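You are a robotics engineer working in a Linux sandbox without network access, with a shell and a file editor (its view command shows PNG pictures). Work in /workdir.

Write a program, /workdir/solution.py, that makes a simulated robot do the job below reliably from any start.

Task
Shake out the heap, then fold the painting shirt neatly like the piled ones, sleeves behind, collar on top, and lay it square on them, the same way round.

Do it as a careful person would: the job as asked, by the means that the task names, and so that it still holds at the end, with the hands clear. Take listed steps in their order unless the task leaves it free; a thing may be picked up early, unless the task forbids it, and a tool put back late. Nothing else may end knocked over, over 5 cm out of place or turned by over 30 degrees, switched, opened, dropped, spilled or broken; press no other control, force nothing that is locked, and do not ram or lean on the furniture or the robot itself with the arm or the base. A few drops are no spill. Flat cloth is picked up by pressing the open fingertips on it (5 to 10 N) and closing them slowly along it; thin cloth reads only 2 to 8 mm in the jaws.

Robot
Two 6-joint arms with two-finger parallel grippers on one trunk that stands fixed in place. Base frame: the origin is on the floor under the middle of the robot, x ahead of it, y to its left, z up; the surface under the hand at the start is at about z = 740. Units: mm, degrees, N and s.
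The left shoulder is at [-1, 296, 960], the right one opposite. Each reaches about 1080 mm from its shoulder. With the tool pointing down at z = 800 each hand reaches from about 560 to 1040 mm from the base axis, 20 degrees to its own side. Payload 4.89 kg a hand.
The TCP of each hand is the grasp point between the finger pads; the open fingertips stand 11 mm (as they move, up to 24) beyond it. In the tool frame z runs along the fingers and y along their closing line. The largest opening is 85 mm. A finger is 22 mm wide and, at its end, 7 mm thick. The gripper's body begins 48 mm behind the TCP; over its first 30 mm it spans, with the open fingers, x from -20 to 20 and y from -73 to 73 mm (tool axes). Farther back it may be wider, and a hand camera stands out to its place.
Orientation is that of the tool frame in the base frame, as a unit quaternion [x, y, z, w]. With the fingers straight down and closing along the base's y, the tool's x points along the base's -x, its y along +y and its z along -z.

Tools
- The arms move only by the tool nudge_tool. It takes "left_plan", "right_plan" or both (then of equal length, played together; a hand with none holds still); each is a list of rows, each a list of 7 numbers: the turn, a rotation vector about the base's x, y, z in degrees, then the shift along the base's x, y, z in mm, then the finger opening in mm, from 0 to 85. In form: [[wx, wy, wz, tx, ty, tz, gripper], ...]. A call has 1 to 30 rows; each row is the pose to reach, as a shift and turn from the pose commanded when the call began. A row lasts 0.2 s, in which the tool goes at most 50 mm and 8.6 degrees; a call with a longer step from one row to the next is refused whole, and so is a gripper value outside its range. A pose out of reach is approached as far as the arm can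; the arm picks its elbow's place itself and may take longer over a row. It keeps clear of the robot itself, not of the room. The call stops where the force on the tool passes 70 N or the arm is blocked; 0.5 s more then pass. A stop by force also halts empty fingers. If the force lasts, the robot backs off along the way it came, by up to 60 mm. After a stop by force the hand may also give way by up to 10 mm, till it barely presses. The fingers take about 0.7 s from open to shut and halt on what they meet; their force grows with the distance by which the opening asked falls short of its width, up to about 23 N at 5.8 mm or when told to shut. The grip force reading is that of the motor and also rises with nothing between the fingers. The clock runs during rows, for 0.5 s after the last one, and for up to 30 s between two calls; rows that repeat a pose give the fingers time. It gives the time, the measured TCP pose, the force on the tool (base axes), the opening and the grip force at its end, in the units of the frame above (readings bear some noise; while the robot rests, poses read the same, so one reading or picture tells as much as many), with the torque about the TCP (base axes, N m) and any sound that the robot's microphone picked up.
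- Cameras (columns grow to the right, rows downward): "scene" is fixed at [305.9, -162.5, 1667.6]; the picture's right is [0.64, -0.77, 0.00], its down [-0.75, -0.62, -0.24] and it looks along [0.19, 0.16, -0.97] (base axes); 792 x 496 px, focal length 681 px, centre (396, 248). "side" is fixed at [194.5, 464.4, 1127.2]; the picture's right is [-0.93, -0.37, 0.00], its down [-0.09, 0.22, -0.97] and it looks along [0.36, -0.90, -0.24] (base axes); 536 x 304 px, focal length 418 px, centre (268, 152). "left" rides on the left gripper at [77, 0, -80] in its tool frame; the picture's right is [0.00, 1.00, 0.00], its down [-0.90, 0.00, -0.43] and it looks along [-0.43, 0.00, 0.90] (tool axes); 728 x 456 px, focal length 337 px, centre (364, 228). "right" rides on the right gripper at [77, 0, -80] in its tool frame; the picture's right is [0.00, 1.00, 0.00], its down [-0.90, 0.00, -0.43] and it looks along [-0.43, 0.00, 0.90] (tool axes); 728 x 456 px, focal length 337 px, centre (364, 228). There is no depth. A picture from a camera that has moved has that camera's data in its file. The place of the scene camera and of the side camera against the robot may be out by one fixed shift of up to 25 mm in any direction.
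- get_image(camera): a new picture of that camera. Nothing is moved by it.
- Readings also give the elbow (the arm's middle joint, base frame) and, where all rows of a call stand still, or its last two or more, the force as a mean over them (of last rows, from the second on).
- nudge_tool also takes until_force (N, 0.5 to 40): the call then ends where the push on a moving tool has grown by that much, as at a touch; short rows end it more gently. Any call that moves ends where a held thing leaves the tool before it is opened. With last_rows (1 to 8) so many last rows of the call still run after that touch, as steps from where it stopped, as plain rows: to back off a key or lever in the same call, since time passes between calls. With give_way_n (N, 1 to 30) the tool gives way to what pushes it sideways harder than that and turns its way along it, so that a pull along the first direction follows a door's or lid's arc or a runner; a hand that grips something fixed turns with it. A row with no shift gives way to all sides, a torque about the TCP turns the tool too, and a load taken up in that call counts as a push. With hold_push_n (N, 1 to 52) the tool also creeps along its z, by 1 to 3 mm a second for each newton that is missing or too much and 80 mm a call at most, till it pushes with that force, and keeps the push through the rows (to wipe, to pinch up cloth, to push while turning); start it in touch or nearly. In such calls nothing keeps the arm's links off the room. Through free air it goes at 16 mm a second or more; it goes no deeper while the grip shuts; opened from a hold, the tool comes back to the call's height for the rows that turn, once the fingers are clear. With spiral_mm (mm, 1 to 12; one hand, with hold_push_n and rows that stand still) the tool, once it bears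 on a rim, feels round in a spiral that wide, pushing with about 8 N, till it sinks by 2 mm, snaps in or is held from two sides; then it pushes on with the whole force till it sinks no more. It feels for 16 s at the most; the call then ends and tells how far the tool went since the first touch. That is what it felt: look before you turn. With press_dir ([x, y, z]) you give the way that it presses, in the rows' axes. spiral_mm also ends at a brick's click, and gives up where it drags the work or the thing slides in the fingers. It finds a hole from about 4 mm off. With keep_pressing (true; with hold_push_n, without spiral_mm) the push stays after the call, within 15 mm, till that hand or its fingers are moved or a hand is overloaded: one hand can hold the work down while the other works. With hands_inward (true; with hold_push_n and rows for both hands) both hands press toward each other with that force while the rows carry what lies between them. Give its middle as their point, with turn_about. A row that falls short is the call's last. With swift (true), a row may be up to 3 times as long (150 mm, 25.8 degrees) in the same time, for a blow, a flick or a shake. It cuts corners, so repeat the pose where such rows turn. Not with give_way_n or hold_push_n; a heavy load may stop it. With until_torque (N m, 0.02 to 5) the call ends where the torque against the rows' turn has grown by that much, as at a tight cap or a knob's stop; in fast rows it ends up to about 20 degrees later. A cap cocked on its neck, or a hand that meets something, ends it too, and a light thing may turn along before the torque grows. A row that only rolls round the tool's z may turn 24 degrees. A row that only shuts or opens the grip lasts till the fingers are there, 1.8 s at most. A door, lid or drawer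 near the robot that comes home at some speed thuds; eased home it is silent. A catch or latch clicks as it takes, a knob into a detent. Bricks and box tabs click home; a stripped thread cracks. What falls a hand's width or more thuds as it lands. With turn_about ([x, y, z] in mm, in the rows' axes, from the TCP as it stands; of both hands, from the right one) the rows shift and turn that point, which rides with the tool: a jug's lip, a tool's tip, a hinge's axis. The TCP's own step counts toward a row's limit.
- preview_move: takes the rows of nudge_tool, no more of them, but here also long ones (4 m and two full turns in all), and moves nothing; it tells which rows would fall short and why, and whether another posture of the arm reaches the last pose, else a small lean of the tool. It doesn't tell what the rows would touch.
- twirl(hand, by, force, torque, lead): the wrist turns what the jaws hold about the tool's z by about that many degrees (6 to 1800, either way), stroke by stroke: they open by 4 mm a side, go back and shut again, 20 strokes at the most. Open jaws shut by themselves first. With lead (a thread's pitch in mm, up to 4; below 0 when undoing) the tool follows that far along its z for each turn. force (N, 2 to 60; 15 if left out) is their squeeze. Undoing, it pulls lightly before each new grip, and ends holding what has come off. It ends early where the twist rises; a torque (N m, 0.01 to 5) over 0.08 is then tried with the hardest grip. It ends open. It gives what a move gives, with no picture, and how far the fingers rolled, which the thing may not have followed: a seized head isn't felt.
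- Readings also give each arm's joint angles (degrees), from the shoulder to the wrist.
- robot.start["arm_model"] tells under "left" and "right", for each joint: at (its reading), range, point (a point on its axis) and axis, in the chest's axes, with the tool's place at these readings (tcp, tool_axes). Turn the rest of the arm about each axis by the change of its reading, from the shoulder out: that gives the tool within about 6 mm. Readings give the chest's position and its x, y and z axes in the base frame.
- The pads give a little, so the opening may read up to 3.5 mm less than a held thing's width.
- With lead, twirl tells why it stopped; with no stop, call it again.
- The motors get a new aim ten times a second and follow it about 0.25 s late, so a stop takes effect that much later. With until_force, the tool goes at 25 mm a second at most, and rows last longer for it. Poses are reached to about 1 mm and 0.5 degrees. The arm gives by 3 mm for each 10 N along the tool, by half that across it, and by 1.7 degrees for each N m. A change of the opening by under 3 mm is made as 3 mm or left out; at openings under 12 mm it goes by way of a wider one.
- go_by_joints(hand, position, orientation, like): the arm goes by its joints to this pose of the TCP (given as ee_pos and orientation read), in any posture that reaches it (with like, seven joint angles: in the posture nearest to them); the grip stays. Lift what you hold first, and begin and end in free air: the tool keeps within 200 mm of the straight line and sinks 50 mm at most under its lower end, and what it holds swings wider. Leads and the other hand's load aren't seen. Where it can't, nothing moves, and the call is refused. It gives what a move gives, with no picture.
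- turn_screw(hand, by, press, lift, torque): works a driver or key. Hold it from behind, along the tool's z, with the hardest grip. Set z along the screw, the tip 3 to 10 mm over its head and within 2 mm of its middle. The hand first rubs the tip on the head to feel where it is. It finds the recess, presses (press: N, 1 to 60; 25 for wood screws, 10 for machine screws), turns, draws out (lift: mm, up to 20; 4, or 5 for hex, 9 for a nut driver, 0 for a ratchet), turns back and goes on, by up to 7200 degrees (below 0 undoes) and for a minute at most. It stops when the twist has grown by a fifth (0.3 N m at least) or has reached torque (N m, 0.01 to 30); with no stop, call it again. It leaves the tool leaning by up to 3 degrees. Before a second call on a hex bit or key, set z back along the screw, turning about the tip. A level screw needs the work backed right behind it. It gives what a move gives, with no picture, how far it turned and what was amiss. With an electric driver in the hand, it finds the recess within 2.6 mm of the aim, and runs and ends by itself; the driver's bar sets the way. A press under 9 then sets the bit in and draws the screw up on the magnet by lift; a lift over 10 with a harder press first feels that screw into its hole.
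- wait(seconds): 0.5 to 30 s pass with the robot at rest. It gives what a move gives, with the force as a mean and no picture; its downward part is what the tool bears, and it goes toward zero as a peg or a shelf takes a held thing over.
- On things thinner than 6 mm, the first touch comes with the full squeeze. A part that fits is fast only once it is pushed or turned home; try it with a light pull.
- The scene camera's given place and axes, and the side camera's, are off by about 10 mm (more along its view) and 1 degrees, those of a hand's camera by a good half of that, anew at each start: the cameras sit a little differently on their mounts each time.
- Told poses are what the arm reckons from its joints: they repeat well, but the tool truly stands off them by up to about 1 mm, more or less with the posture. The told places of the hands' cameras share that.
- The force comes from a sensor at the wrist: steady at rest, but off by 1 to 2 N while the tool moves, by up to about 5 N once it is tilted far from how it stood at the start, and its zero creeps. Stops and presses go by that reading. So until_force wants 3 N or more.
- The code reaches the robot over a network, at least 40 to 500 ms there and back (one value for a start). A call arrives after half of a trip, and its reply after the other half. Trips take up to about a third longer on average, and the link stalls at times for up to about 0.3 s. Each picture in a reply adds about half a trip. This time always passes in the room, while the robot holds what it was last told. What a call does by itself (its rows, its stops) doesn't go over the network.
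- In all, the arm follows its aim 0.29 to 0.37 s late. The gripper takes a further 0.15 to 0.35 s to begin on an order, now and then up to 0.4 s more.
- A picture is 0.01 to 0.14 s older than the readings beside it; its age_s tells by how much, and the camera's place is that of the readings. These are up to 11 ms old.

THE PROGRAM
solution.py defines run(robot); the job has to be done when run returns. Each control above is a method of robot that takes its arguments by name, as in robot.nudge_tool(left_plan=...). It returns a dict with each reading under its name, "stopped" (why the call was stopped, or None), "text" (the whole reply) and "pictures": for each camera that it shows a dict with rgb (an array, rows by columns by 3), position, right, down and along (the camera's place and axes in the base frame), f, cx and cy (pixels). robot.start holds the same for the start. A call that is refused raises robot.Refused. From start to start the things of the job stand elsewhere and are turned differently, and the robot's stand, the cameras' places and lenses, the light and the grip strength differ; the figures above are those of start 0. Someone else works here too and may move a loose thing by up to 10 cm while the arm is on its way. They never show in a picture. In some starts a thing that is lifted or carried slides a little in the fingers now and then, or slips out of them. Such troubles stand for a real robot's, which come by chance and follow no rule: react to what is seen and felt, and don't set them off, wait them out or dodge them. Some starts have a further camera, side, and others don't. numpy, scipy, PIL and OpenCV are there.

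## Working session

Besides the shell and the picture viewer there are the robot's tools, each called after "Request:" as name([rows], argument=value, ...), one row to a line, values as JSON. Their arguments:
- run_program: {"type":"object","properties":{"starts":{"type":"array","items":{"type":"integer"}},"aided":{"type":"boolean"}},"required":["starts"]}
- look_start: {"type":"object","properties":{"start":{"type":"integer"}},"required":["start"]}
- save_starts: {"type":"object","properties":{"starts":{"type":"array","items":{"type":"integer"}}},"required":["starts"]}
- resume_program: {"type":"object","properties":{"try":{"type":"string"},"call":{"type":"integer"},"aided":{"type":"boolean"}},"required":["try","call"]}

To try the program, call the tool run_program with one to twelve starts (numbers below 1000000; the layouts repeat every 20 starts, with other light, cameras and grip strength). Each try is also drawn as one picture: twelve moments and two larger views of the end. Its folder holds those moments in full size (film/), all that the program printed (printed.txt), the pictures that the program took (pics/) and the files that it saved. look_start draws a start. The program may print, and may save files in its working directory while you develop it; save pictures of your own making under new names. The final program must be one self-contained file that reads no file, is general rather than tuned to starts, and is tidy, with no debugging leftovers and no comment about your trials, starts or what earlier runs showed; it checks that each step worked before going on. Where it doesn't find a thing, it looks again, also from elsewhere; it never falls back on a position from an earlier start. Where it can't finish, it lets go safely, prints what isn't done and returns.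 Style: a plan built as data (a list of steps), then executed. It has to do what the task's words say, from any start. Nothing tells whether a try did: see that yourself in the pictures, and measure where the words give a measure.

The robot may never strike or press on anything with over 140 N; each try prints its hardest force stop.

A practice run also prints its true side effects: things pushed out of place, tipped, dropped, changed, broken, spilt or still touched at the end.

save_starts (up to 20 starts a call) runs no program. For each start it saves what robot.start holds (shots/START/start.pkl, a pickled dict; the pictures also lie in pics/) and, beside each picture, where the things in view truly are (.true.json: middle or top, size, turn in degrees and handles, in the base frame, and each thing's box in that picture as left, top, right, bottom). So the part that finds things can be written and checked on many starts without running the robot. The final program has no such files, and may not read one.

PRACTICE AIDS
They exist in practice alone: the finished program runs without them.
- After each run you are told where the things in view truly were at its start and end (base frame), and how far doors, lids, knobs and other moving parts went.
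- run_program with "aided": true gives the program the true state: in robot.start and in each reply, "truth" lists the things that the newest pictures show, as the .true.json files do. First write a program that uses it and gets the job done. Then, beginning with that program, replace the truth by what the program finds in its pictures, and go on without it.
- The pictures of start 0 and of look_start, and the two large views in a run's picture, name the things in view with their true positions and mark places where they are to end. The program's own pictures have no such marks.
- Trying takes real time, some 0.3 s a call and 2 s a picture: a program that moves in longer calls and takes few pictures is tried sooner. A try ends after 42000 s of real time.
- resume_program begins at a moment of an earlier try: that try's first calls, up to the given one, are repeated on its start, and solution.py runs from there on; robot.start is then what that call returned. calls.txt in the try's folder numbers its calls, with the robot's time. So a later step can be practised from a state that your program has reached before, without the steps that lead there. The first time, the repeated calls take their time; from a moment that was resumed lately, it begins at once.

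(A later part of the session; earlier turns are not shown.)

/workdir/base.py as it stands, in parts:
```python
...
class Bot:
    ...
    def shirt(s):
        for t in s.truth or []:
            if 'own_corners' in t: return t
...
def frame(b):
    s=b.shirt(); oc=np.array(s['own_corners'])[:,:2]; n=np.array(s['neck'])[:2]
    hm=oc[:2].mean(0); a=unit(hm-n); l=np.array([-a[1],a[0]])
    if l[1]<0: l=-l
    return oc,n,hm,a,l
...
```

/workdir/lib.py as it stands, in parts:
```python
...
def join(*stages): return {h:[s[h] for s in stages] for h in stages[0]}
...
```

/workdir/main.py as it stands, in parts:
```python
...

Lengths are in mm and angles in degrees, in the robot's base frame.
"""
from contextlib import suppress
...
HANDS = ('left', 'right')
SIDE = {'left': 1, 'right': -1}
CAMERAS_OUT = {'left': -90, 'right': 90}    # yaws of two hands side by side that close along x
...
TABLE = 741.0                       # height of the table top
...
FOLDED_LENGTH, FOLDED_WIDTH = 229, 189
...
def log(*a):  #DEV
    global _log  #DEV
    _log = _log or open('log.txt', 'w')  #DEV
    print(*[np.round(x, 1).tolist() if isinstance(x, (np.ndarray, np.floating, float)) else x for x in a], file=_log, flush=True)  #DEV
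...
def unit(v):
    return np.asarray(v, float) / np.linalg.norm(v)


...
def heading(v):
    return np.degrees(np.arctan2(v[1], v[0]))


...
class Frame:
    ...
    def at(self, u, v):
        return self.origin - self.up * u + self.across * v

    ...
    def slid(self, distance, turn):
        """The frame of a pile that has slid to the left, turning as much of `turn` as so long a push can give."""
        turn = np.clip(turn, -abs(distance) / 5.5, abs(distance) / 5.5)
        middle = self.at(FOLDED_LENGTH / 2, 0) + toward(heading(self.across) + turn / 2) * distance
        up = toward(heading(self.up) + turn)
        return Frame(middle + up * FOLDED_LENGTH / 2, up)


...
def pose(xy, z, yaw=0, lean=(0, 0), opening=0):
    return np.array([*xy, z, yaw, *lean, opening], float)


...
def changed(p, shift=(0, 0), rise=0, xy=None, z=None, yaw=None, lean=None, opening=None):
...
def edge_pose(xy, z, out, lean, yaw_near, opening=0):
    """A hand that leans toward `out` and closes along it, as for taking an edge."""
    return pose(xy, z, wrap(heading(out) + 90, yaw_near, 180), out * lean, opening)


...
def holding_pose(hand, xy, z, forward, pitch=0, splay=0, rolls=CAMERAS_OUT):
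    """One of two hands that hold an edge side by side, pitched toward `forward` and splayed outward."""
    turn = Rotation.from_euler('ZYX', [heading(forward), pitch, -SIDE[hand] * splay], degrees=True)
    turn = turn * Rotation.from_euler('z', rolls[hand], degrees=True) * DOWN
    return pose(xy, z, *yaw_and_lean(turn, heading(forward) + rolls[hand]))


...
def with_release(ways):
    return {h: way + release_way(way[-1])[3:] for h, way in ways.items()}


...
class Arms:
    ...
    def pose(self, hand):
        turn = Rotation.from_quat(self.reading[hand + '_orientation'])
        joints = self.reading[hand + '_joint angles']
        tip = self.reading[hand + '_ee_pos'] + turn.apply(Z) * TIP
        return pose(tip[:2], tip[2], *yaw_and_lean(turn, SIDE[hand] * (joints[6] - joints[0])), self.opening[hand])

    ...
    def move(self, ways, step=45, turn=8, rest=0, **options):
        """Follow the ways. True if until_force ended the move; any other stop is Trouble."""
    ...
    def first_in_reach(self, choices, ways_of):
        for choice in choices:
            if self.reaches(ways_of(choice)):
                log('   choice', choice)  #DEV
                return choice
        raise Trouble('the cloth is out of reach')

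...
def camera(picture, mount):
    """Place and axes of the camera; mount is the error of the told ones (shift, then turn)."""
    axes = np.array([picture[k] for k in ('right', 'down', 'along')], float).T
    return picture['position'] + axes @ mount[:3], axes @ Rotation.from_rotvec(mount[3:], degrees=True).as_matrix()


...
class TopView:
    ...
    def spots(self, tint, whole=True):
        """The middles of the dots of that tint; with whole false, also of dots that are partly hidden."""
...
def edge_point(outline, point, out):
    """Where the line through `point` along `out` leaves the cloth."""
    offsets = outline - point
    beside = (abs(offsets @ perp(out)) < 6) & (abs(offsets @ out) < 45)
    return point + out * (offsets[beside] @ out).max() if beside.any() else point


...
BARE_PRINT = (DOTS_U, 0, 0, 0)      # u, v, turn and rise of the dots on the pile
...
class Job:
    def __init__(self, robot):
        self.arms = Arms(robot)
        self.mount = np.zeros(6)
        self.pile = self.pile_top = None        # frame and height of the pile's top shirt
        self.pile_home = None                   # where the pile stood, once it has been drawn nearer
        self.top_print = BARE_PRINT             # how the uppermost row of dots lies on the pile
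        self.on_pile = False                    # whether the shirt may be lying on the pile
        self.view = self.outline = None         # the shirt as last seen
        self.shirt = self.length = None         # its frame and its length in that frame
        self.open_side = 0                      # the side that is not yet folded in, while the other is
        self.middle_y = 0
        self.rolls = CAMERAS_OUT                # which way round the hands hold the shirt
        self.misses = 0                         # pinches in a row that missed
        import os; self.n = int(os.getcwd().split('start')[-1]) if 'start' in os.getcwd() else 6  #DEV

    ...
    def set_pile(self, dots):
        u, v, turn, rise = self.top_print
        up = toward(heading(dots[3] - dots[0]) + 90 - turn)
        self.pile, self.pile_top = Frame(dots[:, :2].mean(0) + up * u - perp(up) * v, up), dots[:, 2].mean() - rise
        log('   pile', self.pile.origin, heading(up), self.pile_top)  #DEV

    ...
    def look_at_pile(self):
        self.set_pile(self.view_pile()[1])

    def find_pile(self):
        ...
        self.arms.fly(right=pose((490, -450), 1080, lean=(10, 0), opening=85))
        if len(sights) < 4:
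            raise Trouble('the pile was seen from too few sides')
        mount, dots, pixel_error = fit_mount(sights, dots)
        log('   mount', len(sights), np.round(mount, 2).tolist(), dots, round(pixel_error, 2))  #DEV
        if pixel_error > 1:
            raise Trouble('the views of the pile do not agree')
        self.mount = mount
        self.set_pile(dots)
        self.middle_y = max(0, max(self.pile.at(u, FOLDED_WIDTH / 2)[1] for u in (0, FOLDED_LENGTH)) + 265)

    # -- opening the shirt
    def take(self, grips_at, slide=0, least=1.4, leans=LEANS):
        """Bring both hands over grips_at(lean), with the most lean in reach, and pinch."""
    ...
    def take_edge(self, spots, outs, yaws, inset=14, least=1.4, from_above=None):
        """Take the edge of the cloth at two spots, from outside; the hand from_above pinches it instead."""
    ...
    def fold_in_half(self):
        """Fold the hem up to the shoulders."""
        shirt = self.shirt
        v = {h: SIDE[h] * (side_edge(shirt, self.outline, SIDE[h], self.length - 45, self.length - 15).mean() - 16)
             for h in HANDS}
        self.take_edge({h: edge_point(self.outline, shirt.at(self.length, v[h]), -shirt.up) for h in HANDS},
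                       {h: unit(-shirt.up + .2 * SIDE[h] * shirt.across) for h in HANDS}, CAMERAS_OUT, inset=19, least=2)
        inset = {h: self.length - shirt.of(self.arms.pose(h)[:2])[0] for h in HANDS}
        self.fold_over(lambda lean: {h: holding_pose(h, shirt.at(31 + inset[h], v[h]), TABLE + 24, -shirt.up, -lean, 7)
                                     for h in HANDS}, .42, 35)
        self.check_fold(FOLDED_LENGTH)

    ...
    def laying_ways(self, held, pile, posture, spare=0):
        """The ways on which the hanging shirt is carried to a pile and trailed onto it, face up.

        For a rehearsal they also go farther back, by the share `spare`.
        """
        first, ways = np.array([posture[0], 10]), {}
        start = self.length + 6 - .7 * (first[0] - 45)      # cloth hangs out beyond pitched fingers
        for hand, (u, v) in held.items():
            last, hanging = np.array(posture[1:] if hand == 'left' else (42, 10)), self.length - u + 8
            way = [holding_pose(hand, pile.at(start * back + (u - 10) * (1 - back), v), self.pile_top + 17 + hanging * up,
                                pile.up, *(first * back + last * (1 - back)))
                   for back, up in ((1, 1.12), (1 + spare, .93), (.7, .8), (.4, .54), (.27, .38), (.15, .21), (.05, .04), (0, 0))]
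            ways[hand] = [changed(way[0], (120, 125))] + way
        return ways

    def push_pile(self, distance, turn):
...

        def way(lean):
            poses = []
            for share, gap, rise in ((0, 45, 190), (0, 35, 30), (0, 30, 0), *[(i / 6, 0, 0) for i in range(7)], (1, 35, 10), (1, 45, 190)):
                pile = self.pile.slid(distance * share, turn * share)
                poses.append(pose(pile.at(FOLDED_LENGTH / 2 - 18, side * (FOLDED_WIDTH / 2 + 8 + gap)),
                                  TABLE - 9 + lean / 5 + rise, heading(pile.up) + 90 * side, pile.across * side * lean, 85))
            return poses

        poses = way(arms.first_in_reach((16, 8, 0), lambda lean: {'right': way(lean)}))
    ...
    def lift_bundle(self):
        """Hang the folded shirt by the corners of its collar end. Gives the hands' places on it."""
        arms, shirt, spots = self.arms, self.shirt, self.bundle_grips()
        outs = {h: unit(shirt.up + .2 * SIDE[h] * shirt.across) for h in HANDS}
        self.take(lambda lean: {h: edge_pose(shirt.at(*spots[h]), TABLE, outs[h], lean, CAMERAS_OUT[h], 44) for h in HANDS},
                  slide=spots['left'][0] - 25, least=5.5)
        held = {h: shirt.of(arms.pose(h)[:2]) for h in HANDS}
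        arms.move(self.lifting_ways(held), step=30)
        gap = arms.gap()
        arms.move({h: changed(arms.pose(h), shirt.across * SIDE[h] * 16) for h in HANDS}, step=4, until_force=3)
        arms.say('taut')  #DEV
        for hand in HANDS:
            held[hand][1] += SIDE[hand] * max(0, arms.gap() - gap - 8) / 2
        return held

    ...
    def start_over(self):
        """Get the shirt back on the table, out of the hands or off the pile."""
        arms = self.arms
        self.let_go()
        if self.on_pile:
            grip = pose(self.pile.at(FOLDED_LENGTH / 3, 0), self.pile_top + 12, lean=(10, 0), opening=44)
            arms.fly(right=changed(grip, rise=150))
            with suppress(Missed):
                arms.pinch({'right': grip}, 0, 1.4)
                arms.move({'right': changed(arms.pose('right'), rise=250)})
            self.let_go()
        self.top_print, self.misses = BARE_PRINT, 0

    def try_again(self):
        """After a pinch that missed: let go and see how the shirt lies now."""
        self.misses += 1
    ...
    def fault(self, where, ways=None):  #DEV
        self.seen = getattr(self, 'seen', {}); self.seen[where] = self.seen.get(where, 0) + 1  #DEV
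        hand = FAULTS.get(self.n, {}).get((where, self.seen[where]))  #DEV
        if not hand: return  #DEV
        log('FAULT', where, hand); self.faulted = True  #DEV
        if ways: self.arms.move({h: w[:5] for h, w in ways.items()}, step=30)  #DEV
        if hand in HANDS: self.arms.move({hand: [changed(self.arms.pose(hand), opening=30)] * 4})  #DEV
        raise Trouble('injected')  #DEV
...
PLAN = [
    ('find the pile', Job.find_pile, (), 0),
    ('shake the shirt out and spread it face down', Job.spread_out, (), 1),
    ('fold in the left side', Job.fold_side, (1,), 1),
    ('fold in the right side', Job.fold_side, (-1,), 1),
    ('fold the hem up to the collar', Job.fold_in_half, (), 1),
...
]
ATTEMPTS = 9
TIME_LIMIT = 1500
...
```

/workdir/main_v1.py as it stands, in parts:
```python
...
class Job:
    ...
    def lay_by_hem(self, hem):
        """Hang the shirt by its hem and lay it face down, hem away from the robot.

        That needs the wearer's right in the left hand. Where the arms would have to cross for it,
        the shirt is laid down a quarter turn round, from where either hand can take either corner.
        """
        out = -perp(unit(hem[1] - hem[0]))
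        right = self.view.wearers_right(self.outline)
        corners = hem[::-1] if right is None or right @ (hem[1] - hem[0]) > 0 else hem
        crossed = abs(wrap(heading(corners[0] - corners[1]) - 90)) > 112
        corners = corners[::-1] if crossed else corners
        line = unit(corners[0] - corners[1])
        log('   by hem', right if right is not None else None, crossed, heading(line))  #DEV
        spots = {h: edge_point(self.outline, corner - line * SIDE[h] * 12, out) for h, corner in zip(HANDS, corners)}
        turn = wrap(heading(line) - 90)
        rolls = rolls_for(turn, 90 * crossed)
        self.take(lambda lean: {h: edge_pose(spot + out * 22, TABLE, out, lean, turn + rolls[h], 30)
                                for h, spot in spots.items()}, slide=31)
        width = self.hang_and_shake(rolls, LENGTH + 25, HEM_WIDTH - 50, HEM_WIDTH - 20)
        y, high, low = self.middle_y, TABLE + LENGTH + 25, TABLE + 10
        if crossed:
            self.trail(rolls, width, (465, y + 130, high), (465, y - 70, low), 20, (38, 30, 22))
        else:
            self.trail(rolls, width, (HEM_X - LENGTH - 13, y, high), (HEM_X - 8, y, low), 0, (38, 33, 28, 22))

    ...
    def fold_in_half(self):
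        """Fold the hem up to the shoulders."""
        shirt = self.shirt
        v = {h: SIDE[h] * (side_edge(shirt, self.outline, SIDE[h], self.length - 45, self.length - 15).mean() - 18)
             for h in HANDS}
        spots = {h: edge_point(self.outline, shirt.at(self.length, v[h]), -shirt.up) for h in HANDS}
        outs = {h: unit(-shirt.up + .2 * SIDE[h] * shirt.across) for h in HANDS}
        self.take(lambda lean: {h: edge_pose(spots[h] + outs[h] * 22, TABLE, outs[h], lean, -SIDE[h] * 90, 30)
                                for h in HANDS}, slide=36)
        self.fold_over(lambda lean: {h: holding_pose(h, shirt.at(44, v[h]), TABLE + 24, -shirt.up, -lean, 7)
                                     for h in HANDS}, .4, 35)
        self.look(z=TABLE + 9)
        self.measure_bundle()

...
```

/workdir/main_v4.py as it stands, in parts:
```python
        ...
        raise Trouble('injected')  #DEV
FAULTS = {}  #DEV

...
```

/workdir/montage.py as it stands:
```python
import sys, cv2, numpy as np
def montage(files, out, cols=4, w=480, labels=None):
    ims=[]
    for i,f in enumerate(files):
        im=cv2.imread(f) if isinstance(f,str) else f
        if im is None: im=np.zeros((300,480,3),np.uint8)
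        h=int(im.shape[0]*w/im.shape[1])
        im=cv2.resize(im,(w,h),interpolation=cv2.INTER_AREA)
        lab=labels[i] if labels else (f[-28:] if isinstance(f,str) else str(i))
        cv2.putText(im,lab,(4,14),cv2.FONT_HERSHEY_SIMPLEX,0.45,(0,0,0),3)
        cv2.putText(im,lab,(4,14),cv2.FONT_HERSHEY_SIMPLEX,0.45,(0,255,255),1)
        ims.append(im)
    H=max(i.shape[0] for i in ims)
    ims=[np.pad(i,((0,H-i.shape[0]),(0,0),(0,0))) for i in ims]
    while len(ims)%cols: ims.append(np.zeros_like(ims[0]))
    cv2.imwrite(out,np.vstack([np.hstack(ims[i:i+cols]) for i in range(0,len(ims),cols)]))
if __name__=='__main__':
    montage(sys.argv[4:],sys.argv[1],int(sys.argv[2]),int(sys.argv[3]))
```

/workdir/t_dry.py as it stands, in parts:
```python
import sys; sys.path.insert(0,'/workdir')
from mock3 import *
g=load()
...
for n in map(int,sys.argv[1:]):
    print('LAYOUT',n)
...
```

View /workdir/tmp/m.png

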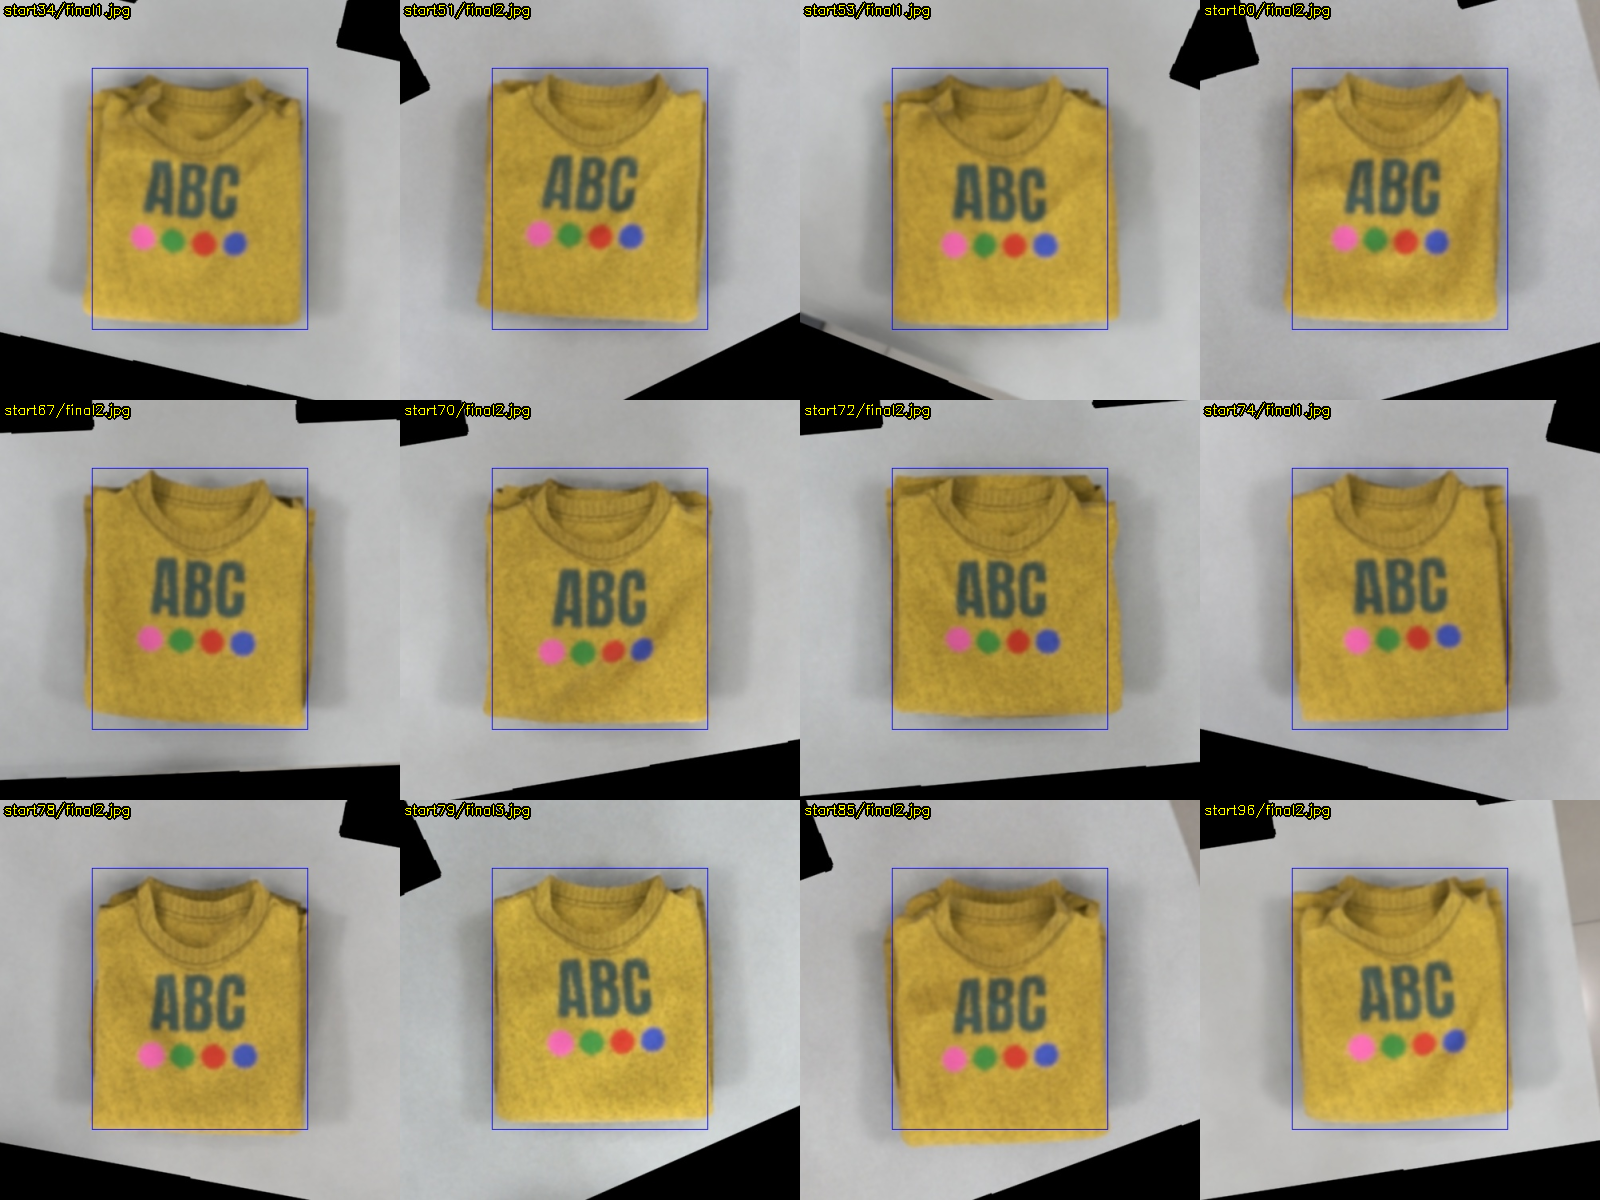

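```bash
cd /workdir && python3 - <<'EOF'
import glob,re,cv2,numpy as np
from montage import montage
fs=[];lab=[]
for d in ['031_start34','031_start51','031_start67','031_start74','031_start78','031_start79','030_start44','030_start93']:
    L=open(f'runs/{d}/log.txt').read().splitlines()
    k=next(i for i,l in enumerate(L) if 'missed' in l)
    hem=[l for l in L[:k] if l.startswith('   hem')][-1]
    print(d,hem.strip(),re.sub(r' F\[[^]]*\]','',L[k-1])[10:])
    n=sum(1 for l in L[:k] if l.startswith('   hem'))+sum(1 for l in L[:k] if l.startswith('   hem None'))+sum(1 for l in L[:k] if l.startswith('[turned]'))
    im=cv2.imread(f'runs/{d}/top{n:02d}.jpg')
    for m in re.findall(r'[lr]:\[(-?\d+), (-?\d+)',L[k-1]):
        x,y=map(int,m); cv2.circle(im,(599-(y+950-650),599-(x-100-110)),4,(0,0,255),1)
    cv2.imwrite(f'tmp/{d}.png',im); fs.append(f'tmp/{d}.png'); lab.append(d)
montage(fs,'tmp/m.png',4,450,lab)
EOF
grep -B6 -m1 "left the tool" runs/031_start51/log.txt | cut -c1-230;  grep -B4 "TROUBLE.*slipped" runs/031_start85/log.txt | sed 's/ F\[[^]]*\]//g' | cut -c1-210
```

```text
031_start34 hem [[522.8, -143.2], [574.9, 156.1]] 0.5 t=135.3  l:[561, 147, 744, -100, 34, -6] g0.0 r:[512, -130, 746, 80, 34, -6] g2.4
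031_start51 hem [[555.9, -152.5], [583.2, 149.7]] 1.1 t=68.1  l:[571, 139, 743, -95, 35, -3] g0.0 r:[545, -139, 747, 85, 35, -3] g2.3
031_start67 hem [[540.2, -158.8], [590.6, 143.6]] 0.7 t=84.2  l:[579, 134, 742, -100, 35, -6] g0.0 r:[531, -145, 745, 80, 34, -6] g2.1
031_start74 hem [[553.1, -138.0], [528.4, 173.0]] 0.8 t=138.6  l:[521, 159, 744, -85, 35, 3] g0.8 r:[538, -128, 745, 95, 35, 3] g2.3
031_start78 hem [[555.6, -177.1], [533.0, 132.1]] 0.7 t=133.0  l:[522, 120, 744, -86, 35, 3] g1.2 r:[543, -166, 745, 94, 35, 3] g1.5
031_start79 hem [[537.6, -152.5], [574.1, 146.6]] 1.2 t=132.6  l:[559, 137, 744, -97, 35, -4] g0.0 r:[527, -139, 744, 83, 35, -5] g2.9
030_start44 hem [[546.0, -141.0], [561.6, 166.4]] 0.7 t=142.8  l:[548, 155, 745, -93, 35, -2] g0.0 r:[536, -128, 745, 87, 35, -2] g1.9
030_start93 hem [[532.8, -157.2], [582.3, 142.6]] 0.7 t=74.1  l:[566, 133, 743, -99, 35, -5] g1.2 r:[521, -143, 745, 80, 35, -6] g2.8
   truth [[307, 41, 753], [307, -44, 752], [386, -36, 759], [418, 40, 751]] [287, 0, 742] 0.3 779.0
   pile [555.1, -335.4] 8.9 775.0
   off by -6.4 5.5 -3.5
== lay the shirt on the pile 225.3
   choice 35
[pinched] t=237.6  l:[336, 79, 746, -99, -35, 6] F[-1.3, 1.9, 6.3] g7.6 r:[342, -79, 746, 103, -34, -8] F[-0.4, 0.3, 6.8] g7.1
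[STOPPED] t=242.2 stopped in row 4 (left hand): the held thing left the tool; the commanded pose is now the  l:[488, 100, 983, -88, 0, 10] F[0.3, -0.3, 0.0] g2.1 r:[493, -90, 981, 92, 1, -10] F[-0.4, 0.5, 0.4] g6.4
   choice 12
      settled 742.8 5.5 741.9 5.4
[pinched] t=356.5  l:[384, 223, 745, -100, 2, 12] g3.9 r:[318, -157, 744, 80, -2, -12] g2.7
[taut] t=362.7 stopped in row 4 (left hand): the force on the tool changed by as much as was asked; the c l:[500, 220, 1106, -90, 0, 0] g0.0 r:[501, -220, 1106, 90, 0, 0] g2.7
TROUBLE shake the shirt out and spread it face down (the cloth slipped out of the fingers)
--
   choice 12
      settled 740.9 5.2 745.2 5.3
[pinched] t=487.6  l:[663, 7, 743, 1, 12, 0] g7.0 r:[305, 3, 747, 1, -12, 0] g5.1
[taut] t=495.2 stopped in row 5 (right hand): the force on the tool changed by as much as was asked; the  l:[501, 211, 1106, 90, 0, 0] g5.5 r:[500, -210, 1106, 90, 0, 0] g5.1
TROUBLE shake the shirt out and spread it face down (the cloth slipped out of the fingers)
```

View /workdir/tmp/m.png

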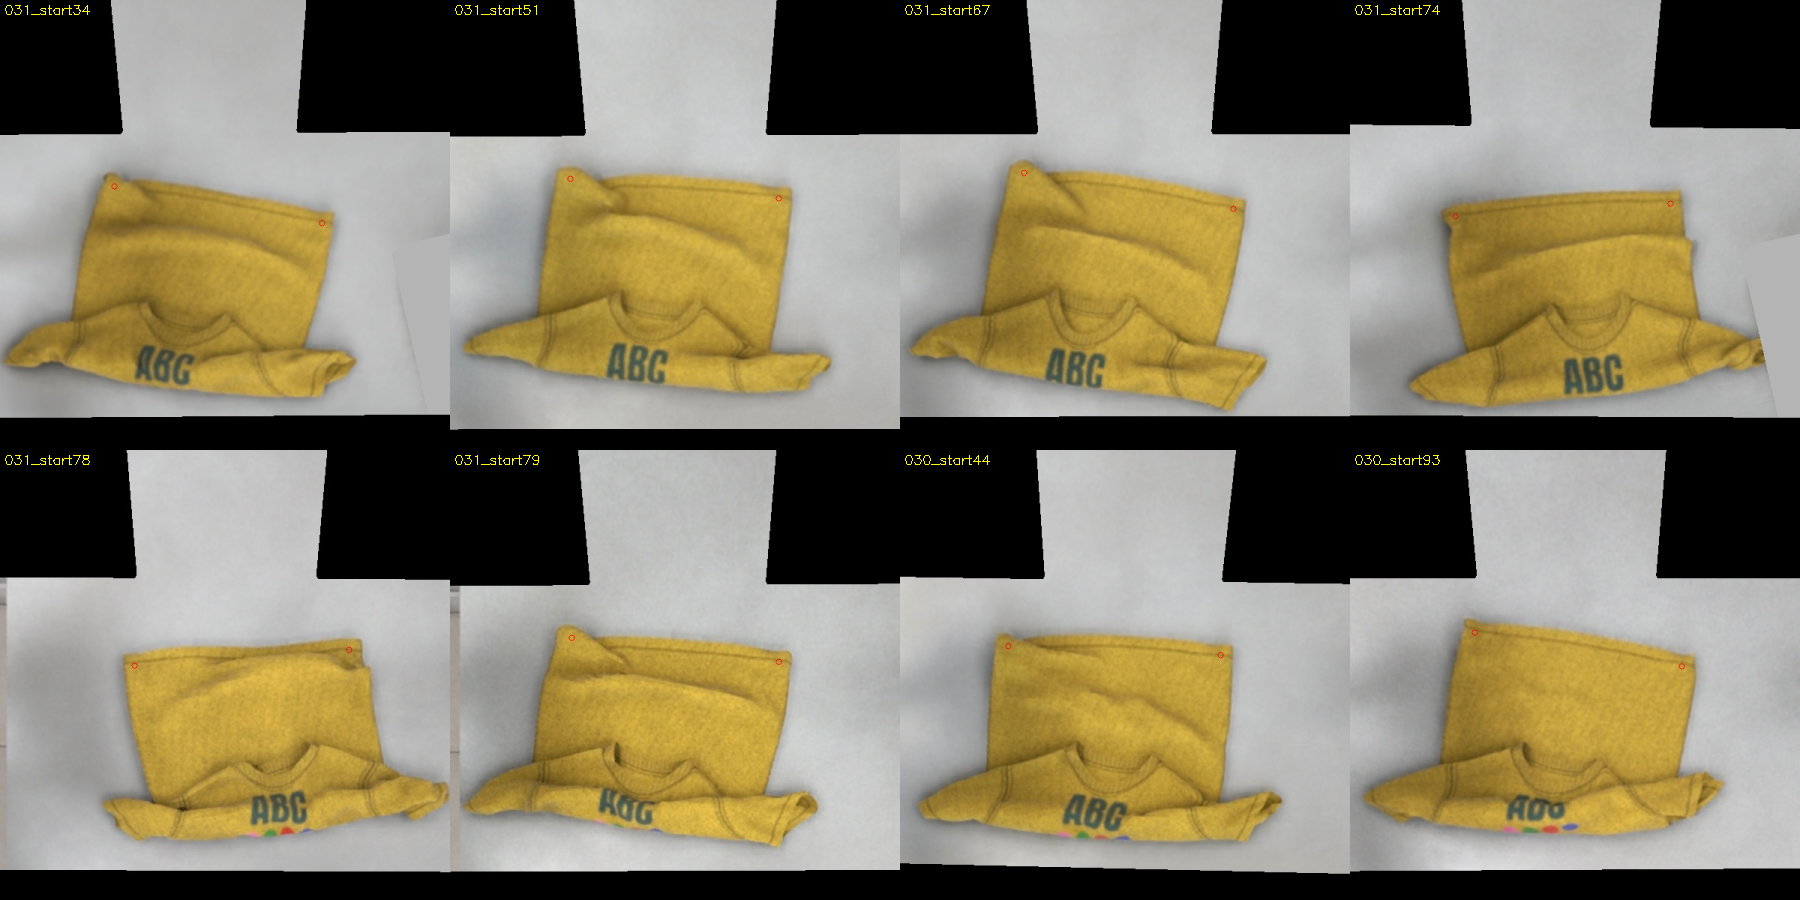

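```bash
cd /workdir && python3 - <<'EOF'
import glob,re,numpy as np
for d in sorted(glob.glob('runs/029_*')+glob.glob('runs/03[01]_*')):
    T=open(d+'/log.txt').read()
    for seg in T.split('== lay the shirt on the pile')[1:]:
        L=[l for l in seg.split('==')[0].splitlines() if l.startswith('[')]
        if len(L)<2: continue
        def gap(l):
            p=np.array(re.findall(r' [lr]:\[(-?\d+), (-?\d+)',l),float); return np.linalg.norm(p[0]-p[1])
        F=[round(abs(eval(f)[1]),1) for f in re.findall(r'F(\[[^]]*\])',L[1])]
        row=re.search(r'row (\d+)',L[1])
        print(d[5:],f'{gap(L[0]):.0f} +{gap(L[1])-gap(L[0]):.0f}','row',row and row[1],F,*['/'.join(re.findall(r' g([\d.]+)',l)) for l in L])
EOF
```

```text
029_start20 168 +13 row 4 [2.4, 1.9] 8.4/6.8 7.1/5.9 7.1/6.5
029_start31 165 +11 row 4 [2.7, 2.3] 8.0/5.9 7.3/5.9 7.7/6.3
029_start42 164 +11 row 4 [1.7, 1.7] 8.0/7.6 7.2/6.8 7.2/6.8
029_start50 162 +13 row 4 [1.1, 2.0] 7.6/8.8 7.1/8.0 7.6/7.6
029_start58 150 +15 row 4 [1.1, 1.6] 5.6/8.1 5.2/7.2 5.2/7.5
029_start59 166 +12 row 4 [1.6, 2.1] 7.9/6.8 7.2/6.5 7.6/6.5
029_start65 161 +11 row 4 [2.8, 2.3] 7.5/7.2 7.2/6.7 7.5/6.7
029_start69 166 +17 row 4 [2.4, 1.1] 8.1/7.0 7.8/6.3 7.0/6.3
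029_start73 169 +13 row 4 [2.5, 2.0] 6.7/7.2 6.4/6.7 6.4/6.7
029_start76 151 +14 row 5 [2.1, 2.1] 6.0/7.9 6.0/7.2 6.0/6.8
029_start87 169 +18 row 5 [2.6, 1.9] 9.3/6.4 8.1/5.5 8.1/5.5
029_start97 168 +16 row 4 [1.9, 2.4] 8.0/6.8 7.5/6.5 7.5/6.5
030_start241 169 +15 row 4 [1.6, 2.2] 7.6/8.2 6.9/7.6 7.3/7.6
030_start43 158 +19 row 4 [2.3, 2.2] 6.8/7.2 4.5/6.8 4.5/6.5
030_start44 149 +14 row 4 [2.5, 2.3] 5.9/7.0 5.2/6.7 5.5/6.7
030_start46 166 +14 row 4 [3.5, 2.6] 7.6/7.6 7.2/7.2 7.2/7.2
030_start47 166 +12 row 4 [2.6, 2.2] 6.5/8.3 6.0/8.0 6.0/7.7
030_start48 166 +15 row 4 [1.9, 1.8] 7.1/6.9 6.4/6.9 6.4/6.9
030_start49 160 +14 row 5 [1.3, 1.7] 8.8/6.8 7.5/6.5 7.5/6.0
030_start52 168 +16 row 4 [2.0, 1.7] 8.1/8.1 7.5/7.2 7.2/7.2
030_start54 169 +15 row 4 [2.3, 2.2] 8.4/7.2 8.1/6.7 8.1/6.7
030_start62 165 +16 row 4 [2.4, 2.7] 7.2/8.8 6.4/7.5
030_start62 165 +15 row 4 [1.6, 2.1] 7.2/6.8 4.8/6.0 4.8/6.4
030_start93 168 +13 row 4 [1.6, 2.4] 6.0/8.0 5.5/7.2 5.5/6.8
030_start95 152 +12 row 4 [3.5, 3.2] 7.2/7.2 6.8/6.8 6.8/6.8
031_start34 159 +11 row 4 [0.8, 1.7] 7.9/7.6 7.2/7.2 7.2/7.2
031_start51 158 +32 row 4 [0.3, 0.5] 7.6/7.1 2.1/6.4
031_start51 164 +16 row 5 [2.7, 2.8] 9.2/8.5 8.1/7.6 7.6/7.6
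031_start53 169 +9 row 3 [0.9, 0.7] 8.5/7.2 7.5/6.4 7.2/6.4
031_start60 157 +15 row 4 [2.0, 2.0] 8.4/8.0 7.2/7.6 7.2/7.2
031_start67 168 +15 row 5 [2.6, 3.2] 8.4/7.2 7.5/6.9 7.5/6.9
031_start70 166 +21 row 4 [1.5, 1.5] 6.8/8.1 5.7/7.3 5.9/7.6
031_start72 162 +19 row 4 [1.7, 2.4] 8.4/7.1 7.1/6.5 7.1/6.8
031_start72 169 +10 row 4 [1.5, 2.6] 9.3/7.1 7.8/6.8 7.8/6.8
031_start74 146 +14 row 4 [0.6, 1.7] 8.8/6.8 8.1/6.0 8.1/6.0
031_start78 158 +12 row 4 [2.2, 2.1] 7.7/8.0 6.8/7.7 7.1/7.7
031_start79 155 +12 row 4 [2.4, 2.4] 8.8/7.5 8.1/7.2 8.5/7.2
031_start79 158 +11 row 4 [2.8, 1.9] 8.8/7.5 7.5/7.5 8.1/7.2
031_start85 168 +14 row 4 [2.7, 2.1] 8.6/7.4 7.4/7.0
031_start85 157 +23 row 4 [1.9, 1.8] 5.5/8.2 5.1/6.6 5.5/6.6
031_start96 157 +10 row 4 [1.4, 1.9] 7.6/7.1 6.9/6.9 6.9/6.9
```

```bash
cd /workdir && cp main.py main_v6.py && python3 - <<'EOF'
s=open('main.py').read()
a="SIDE[h] * 16) for h in HANDS}, step=4, until_force=3)"
assert s.count(a)==1
s=s.replace(a,"SIDE[h] * 9) for h in HANDS}, step=2, until_force=3)")
import re
s=re.sub(r"FAULTS = \{72.*","FAULTS = {}  #DEV",s)
open('main.py','w').write(s)
EOF
grep -v '#DEV' main.py > tmp/final.py; wc -l tmp/final.py; awk 'length>120{print FILENAME":"FNR": "length}' tmp/final.py | wc -l; awk 'length>120 && !/#DEV/{print FNR": "$0}' main.py; python3 -m pyflakes tmp/final.py 2>&1 | head; python3 -m pycodestyle --version 2>&1 | head -1
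```

```text
1042 tmp/final.py
13
191:     return [q, q, q] + [changed(q, q[4:6] * .65, rise, lean=q[4:6] * [share, 1]) for rise, share in ((6, 1), (40, .8), (90, .6))]
286:         """Press the open fingers down `slide` mm short of grips, slide them there and shut them on `least` mm or more."""
295:             self.move({h: way + [changed(way[-1], opening=0)] for h, way in ways.items()}, hold_push_n=7, press_dir=[0, 0, -1])
675:         self.take(lambda lean: {h: pose(end - line * SIDE[h] * inset, TABLE + 2, turn + self.rolls[h], line * SIDE[h] * lean, 36)
746:         self.take_edge({h: edge_point(self.outline, corner - line * SIDE[h] * 12, out) for h, corner in zip(HANDS, corners)},
864:                        {h: unit(-shirt.up + .2 * SIDE[h] * shirt.across) for h in HANDS}, CAMERAS_OUT, inset=19, least=2)
881:         return {h: [holding_pose(h, shirt.at(u + (self.length - u) * on, v), TABLE + (self.length - u) * up, -shirt.up, pitch, 10)
893:             way = [holding_pose(hand, pile.at(start * back + (u - 10) * (1 - back), v), self.pile_top + 17 + hanging * up,
895:                    for back, up in ((1, 1.12), (1 + spare, .93), (.7, .8), (.4, .54), (.27, .38), (.15, .21), (.05, .04), (0, 0))]
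905:             for share, gap, rise in ((0, 45, 190), (0, 35, 30), (0, 30, 0), *[(i / 6, 0, 0) for i in range(7)], (1, 35, 10), (1, 45, 190)):
908:                                   TABLE - 9 + lean / 5 + rise, heading(pile.up) + 90 * side, pile.across * side * lean, 85))
954:         self.take(lambda lean: {h: edge_pose(shirt.at(*spots[h]), TABLE, outs[h], lean, CAMERAS_OUT[h], 44) for h in HANDS},
970:         posture = arms.first_in_reach(choices, lambda choice: with_release(self.laying_ways(held, self.pile, *choice)))[0]
python3.13: No module named pyflakes
python3.13: No module named pycodestyle
```

```bash
cd /workdir && python3 - <<'EOF'
s=open('main.py').read()
def rep(a,b,n=1):
    global s
    assert s.count(a)==n,(a,s.count(a))
    s=s.replace(a,b)
rep('''Lengths are in mm and angles in degrees, in the robot's base frame.
''','''The shirt is spread face down, folded on the table and turned face up as it is laid on the pile.
All looking is done with the right hand's camera. The steps are listed in PLAN, at the end.
Lengths are in mm and angles in degrees, in the robot's base frame.
''')
rep('''    return [q, q, q] + [changed(q, q[4:6] * .65, rise, lean=q[4:6] * [share, 1]) for rise, share in ((6, 1), (40, .8), (90, .6))]
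''','''    return [q, q, q] + [changed(q, q[4:6] * .65, rise, lean=q[4:6] * [share, 1])
                        for rise, share in ((6, 1), (40, .8), (90, .6))]
''')
rep('"""Press the open fingers down `slide` mm short of grips, slide them there and shut them on `least` mm or more."""',
    '"""Press the open fingers down `slide` short of grips, slide them there and shut them on `least` or more."""')
rep('''            self.move({h: way + [changed(way[-1], opening=0)] for h, way in ways.items()}, hold_push_n=7, press_dir=[0, 0, -1])
''','''            self.move({h: way + [changed(way[-1], opening=0)] for h, way in ways.items()},
                      hold_push_n=7, press_dir=[0, 0, -1])
''')
rep('''        self.take(lambda lean: {h: pose(end - line * SIDE[h] * inset, TABLE + 2, turn + self.rolls[h], line * SIDE[h] * lean, 36)
                                for h, end in zip(HANDS, ends)}, leans=(12, 6, 0))
''','''        spots = {h: end - line * SIDE[h] * inset for h, end in zip(HANDS, ends)}
        self.take(lambda lean: {h: pose(spots[h], TABLE + 2, turn + self.rolls[h], line * SIDE[h] * lean, 36)
                                for h in HANDS}, leans=(12, 6, 0))
''')
rep('''        self.take_edge({h: edge_point(self.outline, corner - line * SIDE[h] * 12, out) for h, corner in zip(HANDS, corners)},
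                       dict.fromkeys(HANDS, out), {h: turn + self.rolls[h] for h in HANDS})
''','''        spots = {h: edge_point(self.outline, corner - line * SIDE[h] * 12, out) for h, corner in zip(HANDS, corners)}
        self.take_edge(spots, dict.fromkeys(HANDS, out), {h: turn + self.rolls[h] for h in HANDS})
''')
rep('''        self.take_edge({h: edge_point(self.outline, shirt.at(self.length, v[h]), -shirt.up) for h in HANDS},
                       {h: unit(-shirt.up + .2 * SIDE[h] * shirt.across) for h in HANDS}, CAMERAS_OUT, inset=19, least=2)
''','''        spots = {h: edge_point(self.outline, shirt.at(self.length, v[h]), -shirt.up) for h in HANDS}
        outs = {h: unit(-shirt.up + .2 * SIDE[h] * shirt.across) for h in HANDS}
        self.take_edge(spots, outs, CAMERAS_OUT, inset=19, least=2)
''')
rep('''        return {h: [holding_pose(h, shirt.at(u + (self.length - u) * on, v), TABLE + (self.length - u) * up, -shirt.up, pitch, 10)
''','''        return {h: [holding_pose(h, shirt.at(u + (self.length - u) * on, v), TABLE + (self.length - u) * up,
                                 -shirt.up, pitch, 10)
''')
a=s.index("        for hand, (u, v) in held.items():\n            last, hanging"); b=s.index("            ways[hand] = [changed(way[0], (120, 125))]")
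s=s[:a]+'''        shares = (1, 1.12), (1 + spare, .93), (.7, .8), (.4, .54), (.27, .38), (.15, .21), (.05, .04), (0, 0)
        for hand, (u, v) in held.items():
            last, hanging = np.array(posture[1:] if hand == 'left' else (42, 10)), self.length - u + 8
            way = [holding_pose(hand, pile.at(start * back + (u - 10) * (1 - back), v),
                                self.pile_top + 17 + hanging * up, pile.up, *(first * back + last * (1 - back)))
                   for back, up in shares]
'''+s[b:]
a=s.index("        def way(lean):\n            poses = []"); b=s.index("            return poses\n")
s=s[:a].rstrip('\n')+'''
        stages = [(0, 45, 190), (0, 35, 30), (0, 30, 0), *[(i / 6, 0, 0) for i in range(7)], (1, 35, 10), (1, 45, 190)]

        def way(lean):
            poses = []
            for share, gap, rise in stages:
                pile = self.pile.slid(distance * share, turn * share)
                spot = pile.at(FOLDED_LENGTH / 2 - 18, side * (FOLDED_WIDTH / 2 + 8 + gap))
                yaw = heading(pile.up) + 90 * side
                poses.append(pose(spot, TABLE - 9 + lean / 5 + rise, yaw, pile.across * side * lean, 85))
'''+s[b:]
rep('''        self.take(lambda lean: {h: edge_pose(shirt.at(*spots[h]), TABLE, outs[h], lean, CAMERAS_OUT[h], 44) for h in HANDS},
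                  slide=spots['left'][0] - 25, least=5.5)
''','''        self.take(lambda lean: {h: edge_pose(shirt.at(*spots[h]), TABLE, outs[h], lean, CAMERAS_OUT[h], 44)
                                for h in HANDS}, slide=spots['left'][0] - 25, least=5.5)
''')
rep('''        posture = arms.first_in_reach(choices, lambda choice: with_release(self.laying_ways(held, self.pile, *choice)))[0]
        ways = self.laying_ways(held, self.pile, posture)
        arms.move({h: way[:2] for h, way in ways.items()}, step=30, rest=2)
        self.fault('carry')  #DEV
        self.on_pile = True
''','''        posture, _ = arms.first_in_reach(choices, lambda how: with_release(self.laying_ways(held, self.pile, *how)))
        ways = self.laying_ways(held, self.pile, posture)
        self.on_pile = True
        arms.move({h: way[:2] for h, way in ways.items()}, step=30, rest=2)
        self.fault('carry')  #DEV
''')
rep('''        self.set_pile(dots)
        self.middle_y = max(0, max(self.pile.at(u, FOLDED_WIDTH / 2)[1] for u in (0, FOLDED_LENGTH)) + 265)
''','''        self.set_pile(dots)
''')
rep('''        log('   pile', self.pile.origin''','''        self.middle_y = max(0, max(self.pile.at(at, FOLDED_WIDTH / 2)[1] for at in (0, FOLDED_LENGTH)) + 265)
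        log('   pile', self.pile.origin''')
rep("        self.middle_y = 0\n","        self.middle_y = 0                       # where the shirt is spread, clear of the pile\n")
rep('''        self.top_print, self.misses = BARE_PRINT, 0
''','''        self.top_print, self.misses = BARE_PRINT, 0
        with suppress(Trouble):
            self.look_at_pile()
''')
rep("ATTEMPTS = 9","ATTEMPTS = 14")
open('main.py','w').write(s)
EOF
grep -v '#DEV' main.py > tmp/final.py; awk 'length>120{print FNR": "length}' tmp/final.py; python3 - <<'EOF'
import ast,re
src=open('/workdir/tmp/final.py').read(); t=ast.parse(src)
names=[n.name for n in ast.walk(t) if isinstance(n,(ast.FunctionDef,ast.ClassDef))]+[x.id for n in t.body if isinstance(n,ast.Assign) for x in ast.walk(n.targets[0]) if isinstance(x,ast.Name)]
print('unused',[n for n in names if len(re.findall(r'\b'+n+r'\b',src))<2])
print('leftovers',re.findall(r'\blog\(|\.say\(|fault\(|DEV|truth|open\(|imwrite',src), '\n\n\n\n' in src, repr(src[-60:]))
for f in ast.walk(t):
    if isinstance(f,ast.FunctionDef):
        st={n.id for n in ast.walk(f) if isinstance(n,ast.Name) and isinstance(n.ctx,ast.Store)}|{a.arg for a in f.args.args}
        ld={n.id for n in ast.walk(f) if isinstance(n,ast.Name) and isinstance(n.ctx,ast.Load)}
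        if st-ld-{'_','self'}: print(f.name,st-ld)
EOF
python3 t_dry.py 5 14 & python3 t_dry.py 7 19; wait; tail -45 tmp/final.py
```

```text
unused ['run']
leftovers [] False "ed):\n            action()\n    print(f'Not done: {failure}')\n"
LAYOUT 5
call 45 stack:986 {'left straight': (13, [528, -347, 810])}
call 46 stack:988 release:314 {'left straight': (1, [552, -332, 824])}
  t 137 home True
LAYOUT 14
call 24 fold_in_half:870 take_edge:671 take:657 {'right straight': (11, [753, -73, 831])}
  t 105 home False
LAYOUT 7
  t 128 home True
LAYOUT 19
  t 134 home True
        self.arms.release()
        self.withdraw()
        if self.shirt:
            self.follow()


# What is to be done, how, and the step from which to go on if it fails.
PLAN = [
    ('find the pile', Job.find_pile, (), 0),
    ('shake the shirt out and spread it face down', Job.spread_out, (), 1),
    ('fold in the left side', Job.fold_side, (1,), 1),
    ('fold in the right side', Job.fold_side, (-1,), 1),
    ('fold the hem up to the collar', Job.fold_in_half, (), 1),
    ('have the pile in reach of both hands', Job.bring_pile_in_reach, (), 5),
    ('lay the shirt on the pile', Job.stack, (), 1),
    ('check that it lies square', Job.check_stack, (), 1),
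    ('have the pile back in its place', Job.put_pile_back, (), 8),
    ('clear the hands', Job.clear_hands, (), 9),
]
ATTEMPTS = 14
TIME_LIMIT = 1500


def run(robot):
    job, step, remedy = Job(robot), 0, None
    for _ in range(ATTEMPTS):
        try:
            if remedy:
                remedy()
            for step, (name, action, arguments, _) in enumerate(PLAN[step:], step):
                action(job, *arguments)
            return
        except (Trouble, robot.Refused) as trouble:
            name, _, _, again_from = PLAN[step]
            failure = f'{name} ({trouble})'
            if isinstance(trouble, Missed) and job.misses < 2:
                remedy = job.try_again
            else:
                step, remedy = again_from, job.start_over if again_from == 1 else job.let_go
        if job.arms.reading['time'] > TIME_LIMIT:
            break
    for action in (job.let_go, job.put_pile_back, job.clear_hands):
        with suppress(Trouble, robot.Refused):
            action()
    print(f'Not done: {failure}')
```

```bash
cd /workdir && cp tmp/final.py solution.py && ls runs/031_start96 runs/031_start96/pics runs/031_start96/film | tr '\n' ' ' | cut -c1-1800; echo; cat runs/031_start96/pics/$(ls runs/031_start96/pics | grep json | tail -1); echo; sed -n '60,66p' runs/031_start96/calls.txt | cut -c1-200; cat runs/031_start96/printed.txt | head
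```

```text
runs/031_start96: calls.txt film film.png final1.jpg final2.jpg log.txt pics printed.txt solution.py top01.jpg top02.jpg top03.jpg top04.jpg top05.jpg top06.jpg top07.jpg top08.jpg top09.jpg  runs/031_start96/film: 00_0s.png 01_17s.png 02_34s.png 03_57s.png 04_80s.png 05_101s.png 06_124s.png 07_147s.png 08_175s.png 09_206s.png 10_243s.png 11_277s.png  runs/031_start96/pics: 000_left.json 000_left.png 000_right.json 000_right.png 000_scene.json 000_scene.png 000_side.json 000_side.png 003_right.json 003_right.png 007_right.json 007_right.png 010_right.json 010_right.png 013_right.json 013_right.png 017_right.json 017_right.png 020_right.json 020_right.png 023_right.json 023_right.png 027_right.json 027_right.png 030_right.json 030_right.png 033_right.json 033_right.png 054_right.json 054_right.png 070_right.json 070_right.png 072_right.json 072_right.png 093_right.json 093_right.png 111_right.json 111_right.png 113_right.json 113_right.png 129_right.json 129_right.png 131_right.json 131_right.png 146_right.json 146_right.png 159_right.json 159_right.png 162_right.json 162_right.png 175_right.json 175_right.png 184_right.json 184_right.png 201_right.json 201_right.png 204_right.json 204_right.png 213_right.json 213_right.png 216_right.json 216_right.png 

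{"position": [415.6, -630.2, 1245.8], "right": [-0.0024, 1.0, 0.0006], "down": [0.9688, 0.0023, 0.2478], "along": [0.2478, 0.0011, -0.9688], "f": 337.4, "cx": 364.0, "cy": 228.0, "age_s": 0.021}
60 83.8 s get_image
61 85.9 s nudge_tool
62 86.0 s preview_move
63 89.0 s nudge_tool
64 90.1 s nudge_tool
65 92.8 s nudge_tool
66 96.0 s nudge_tool
```

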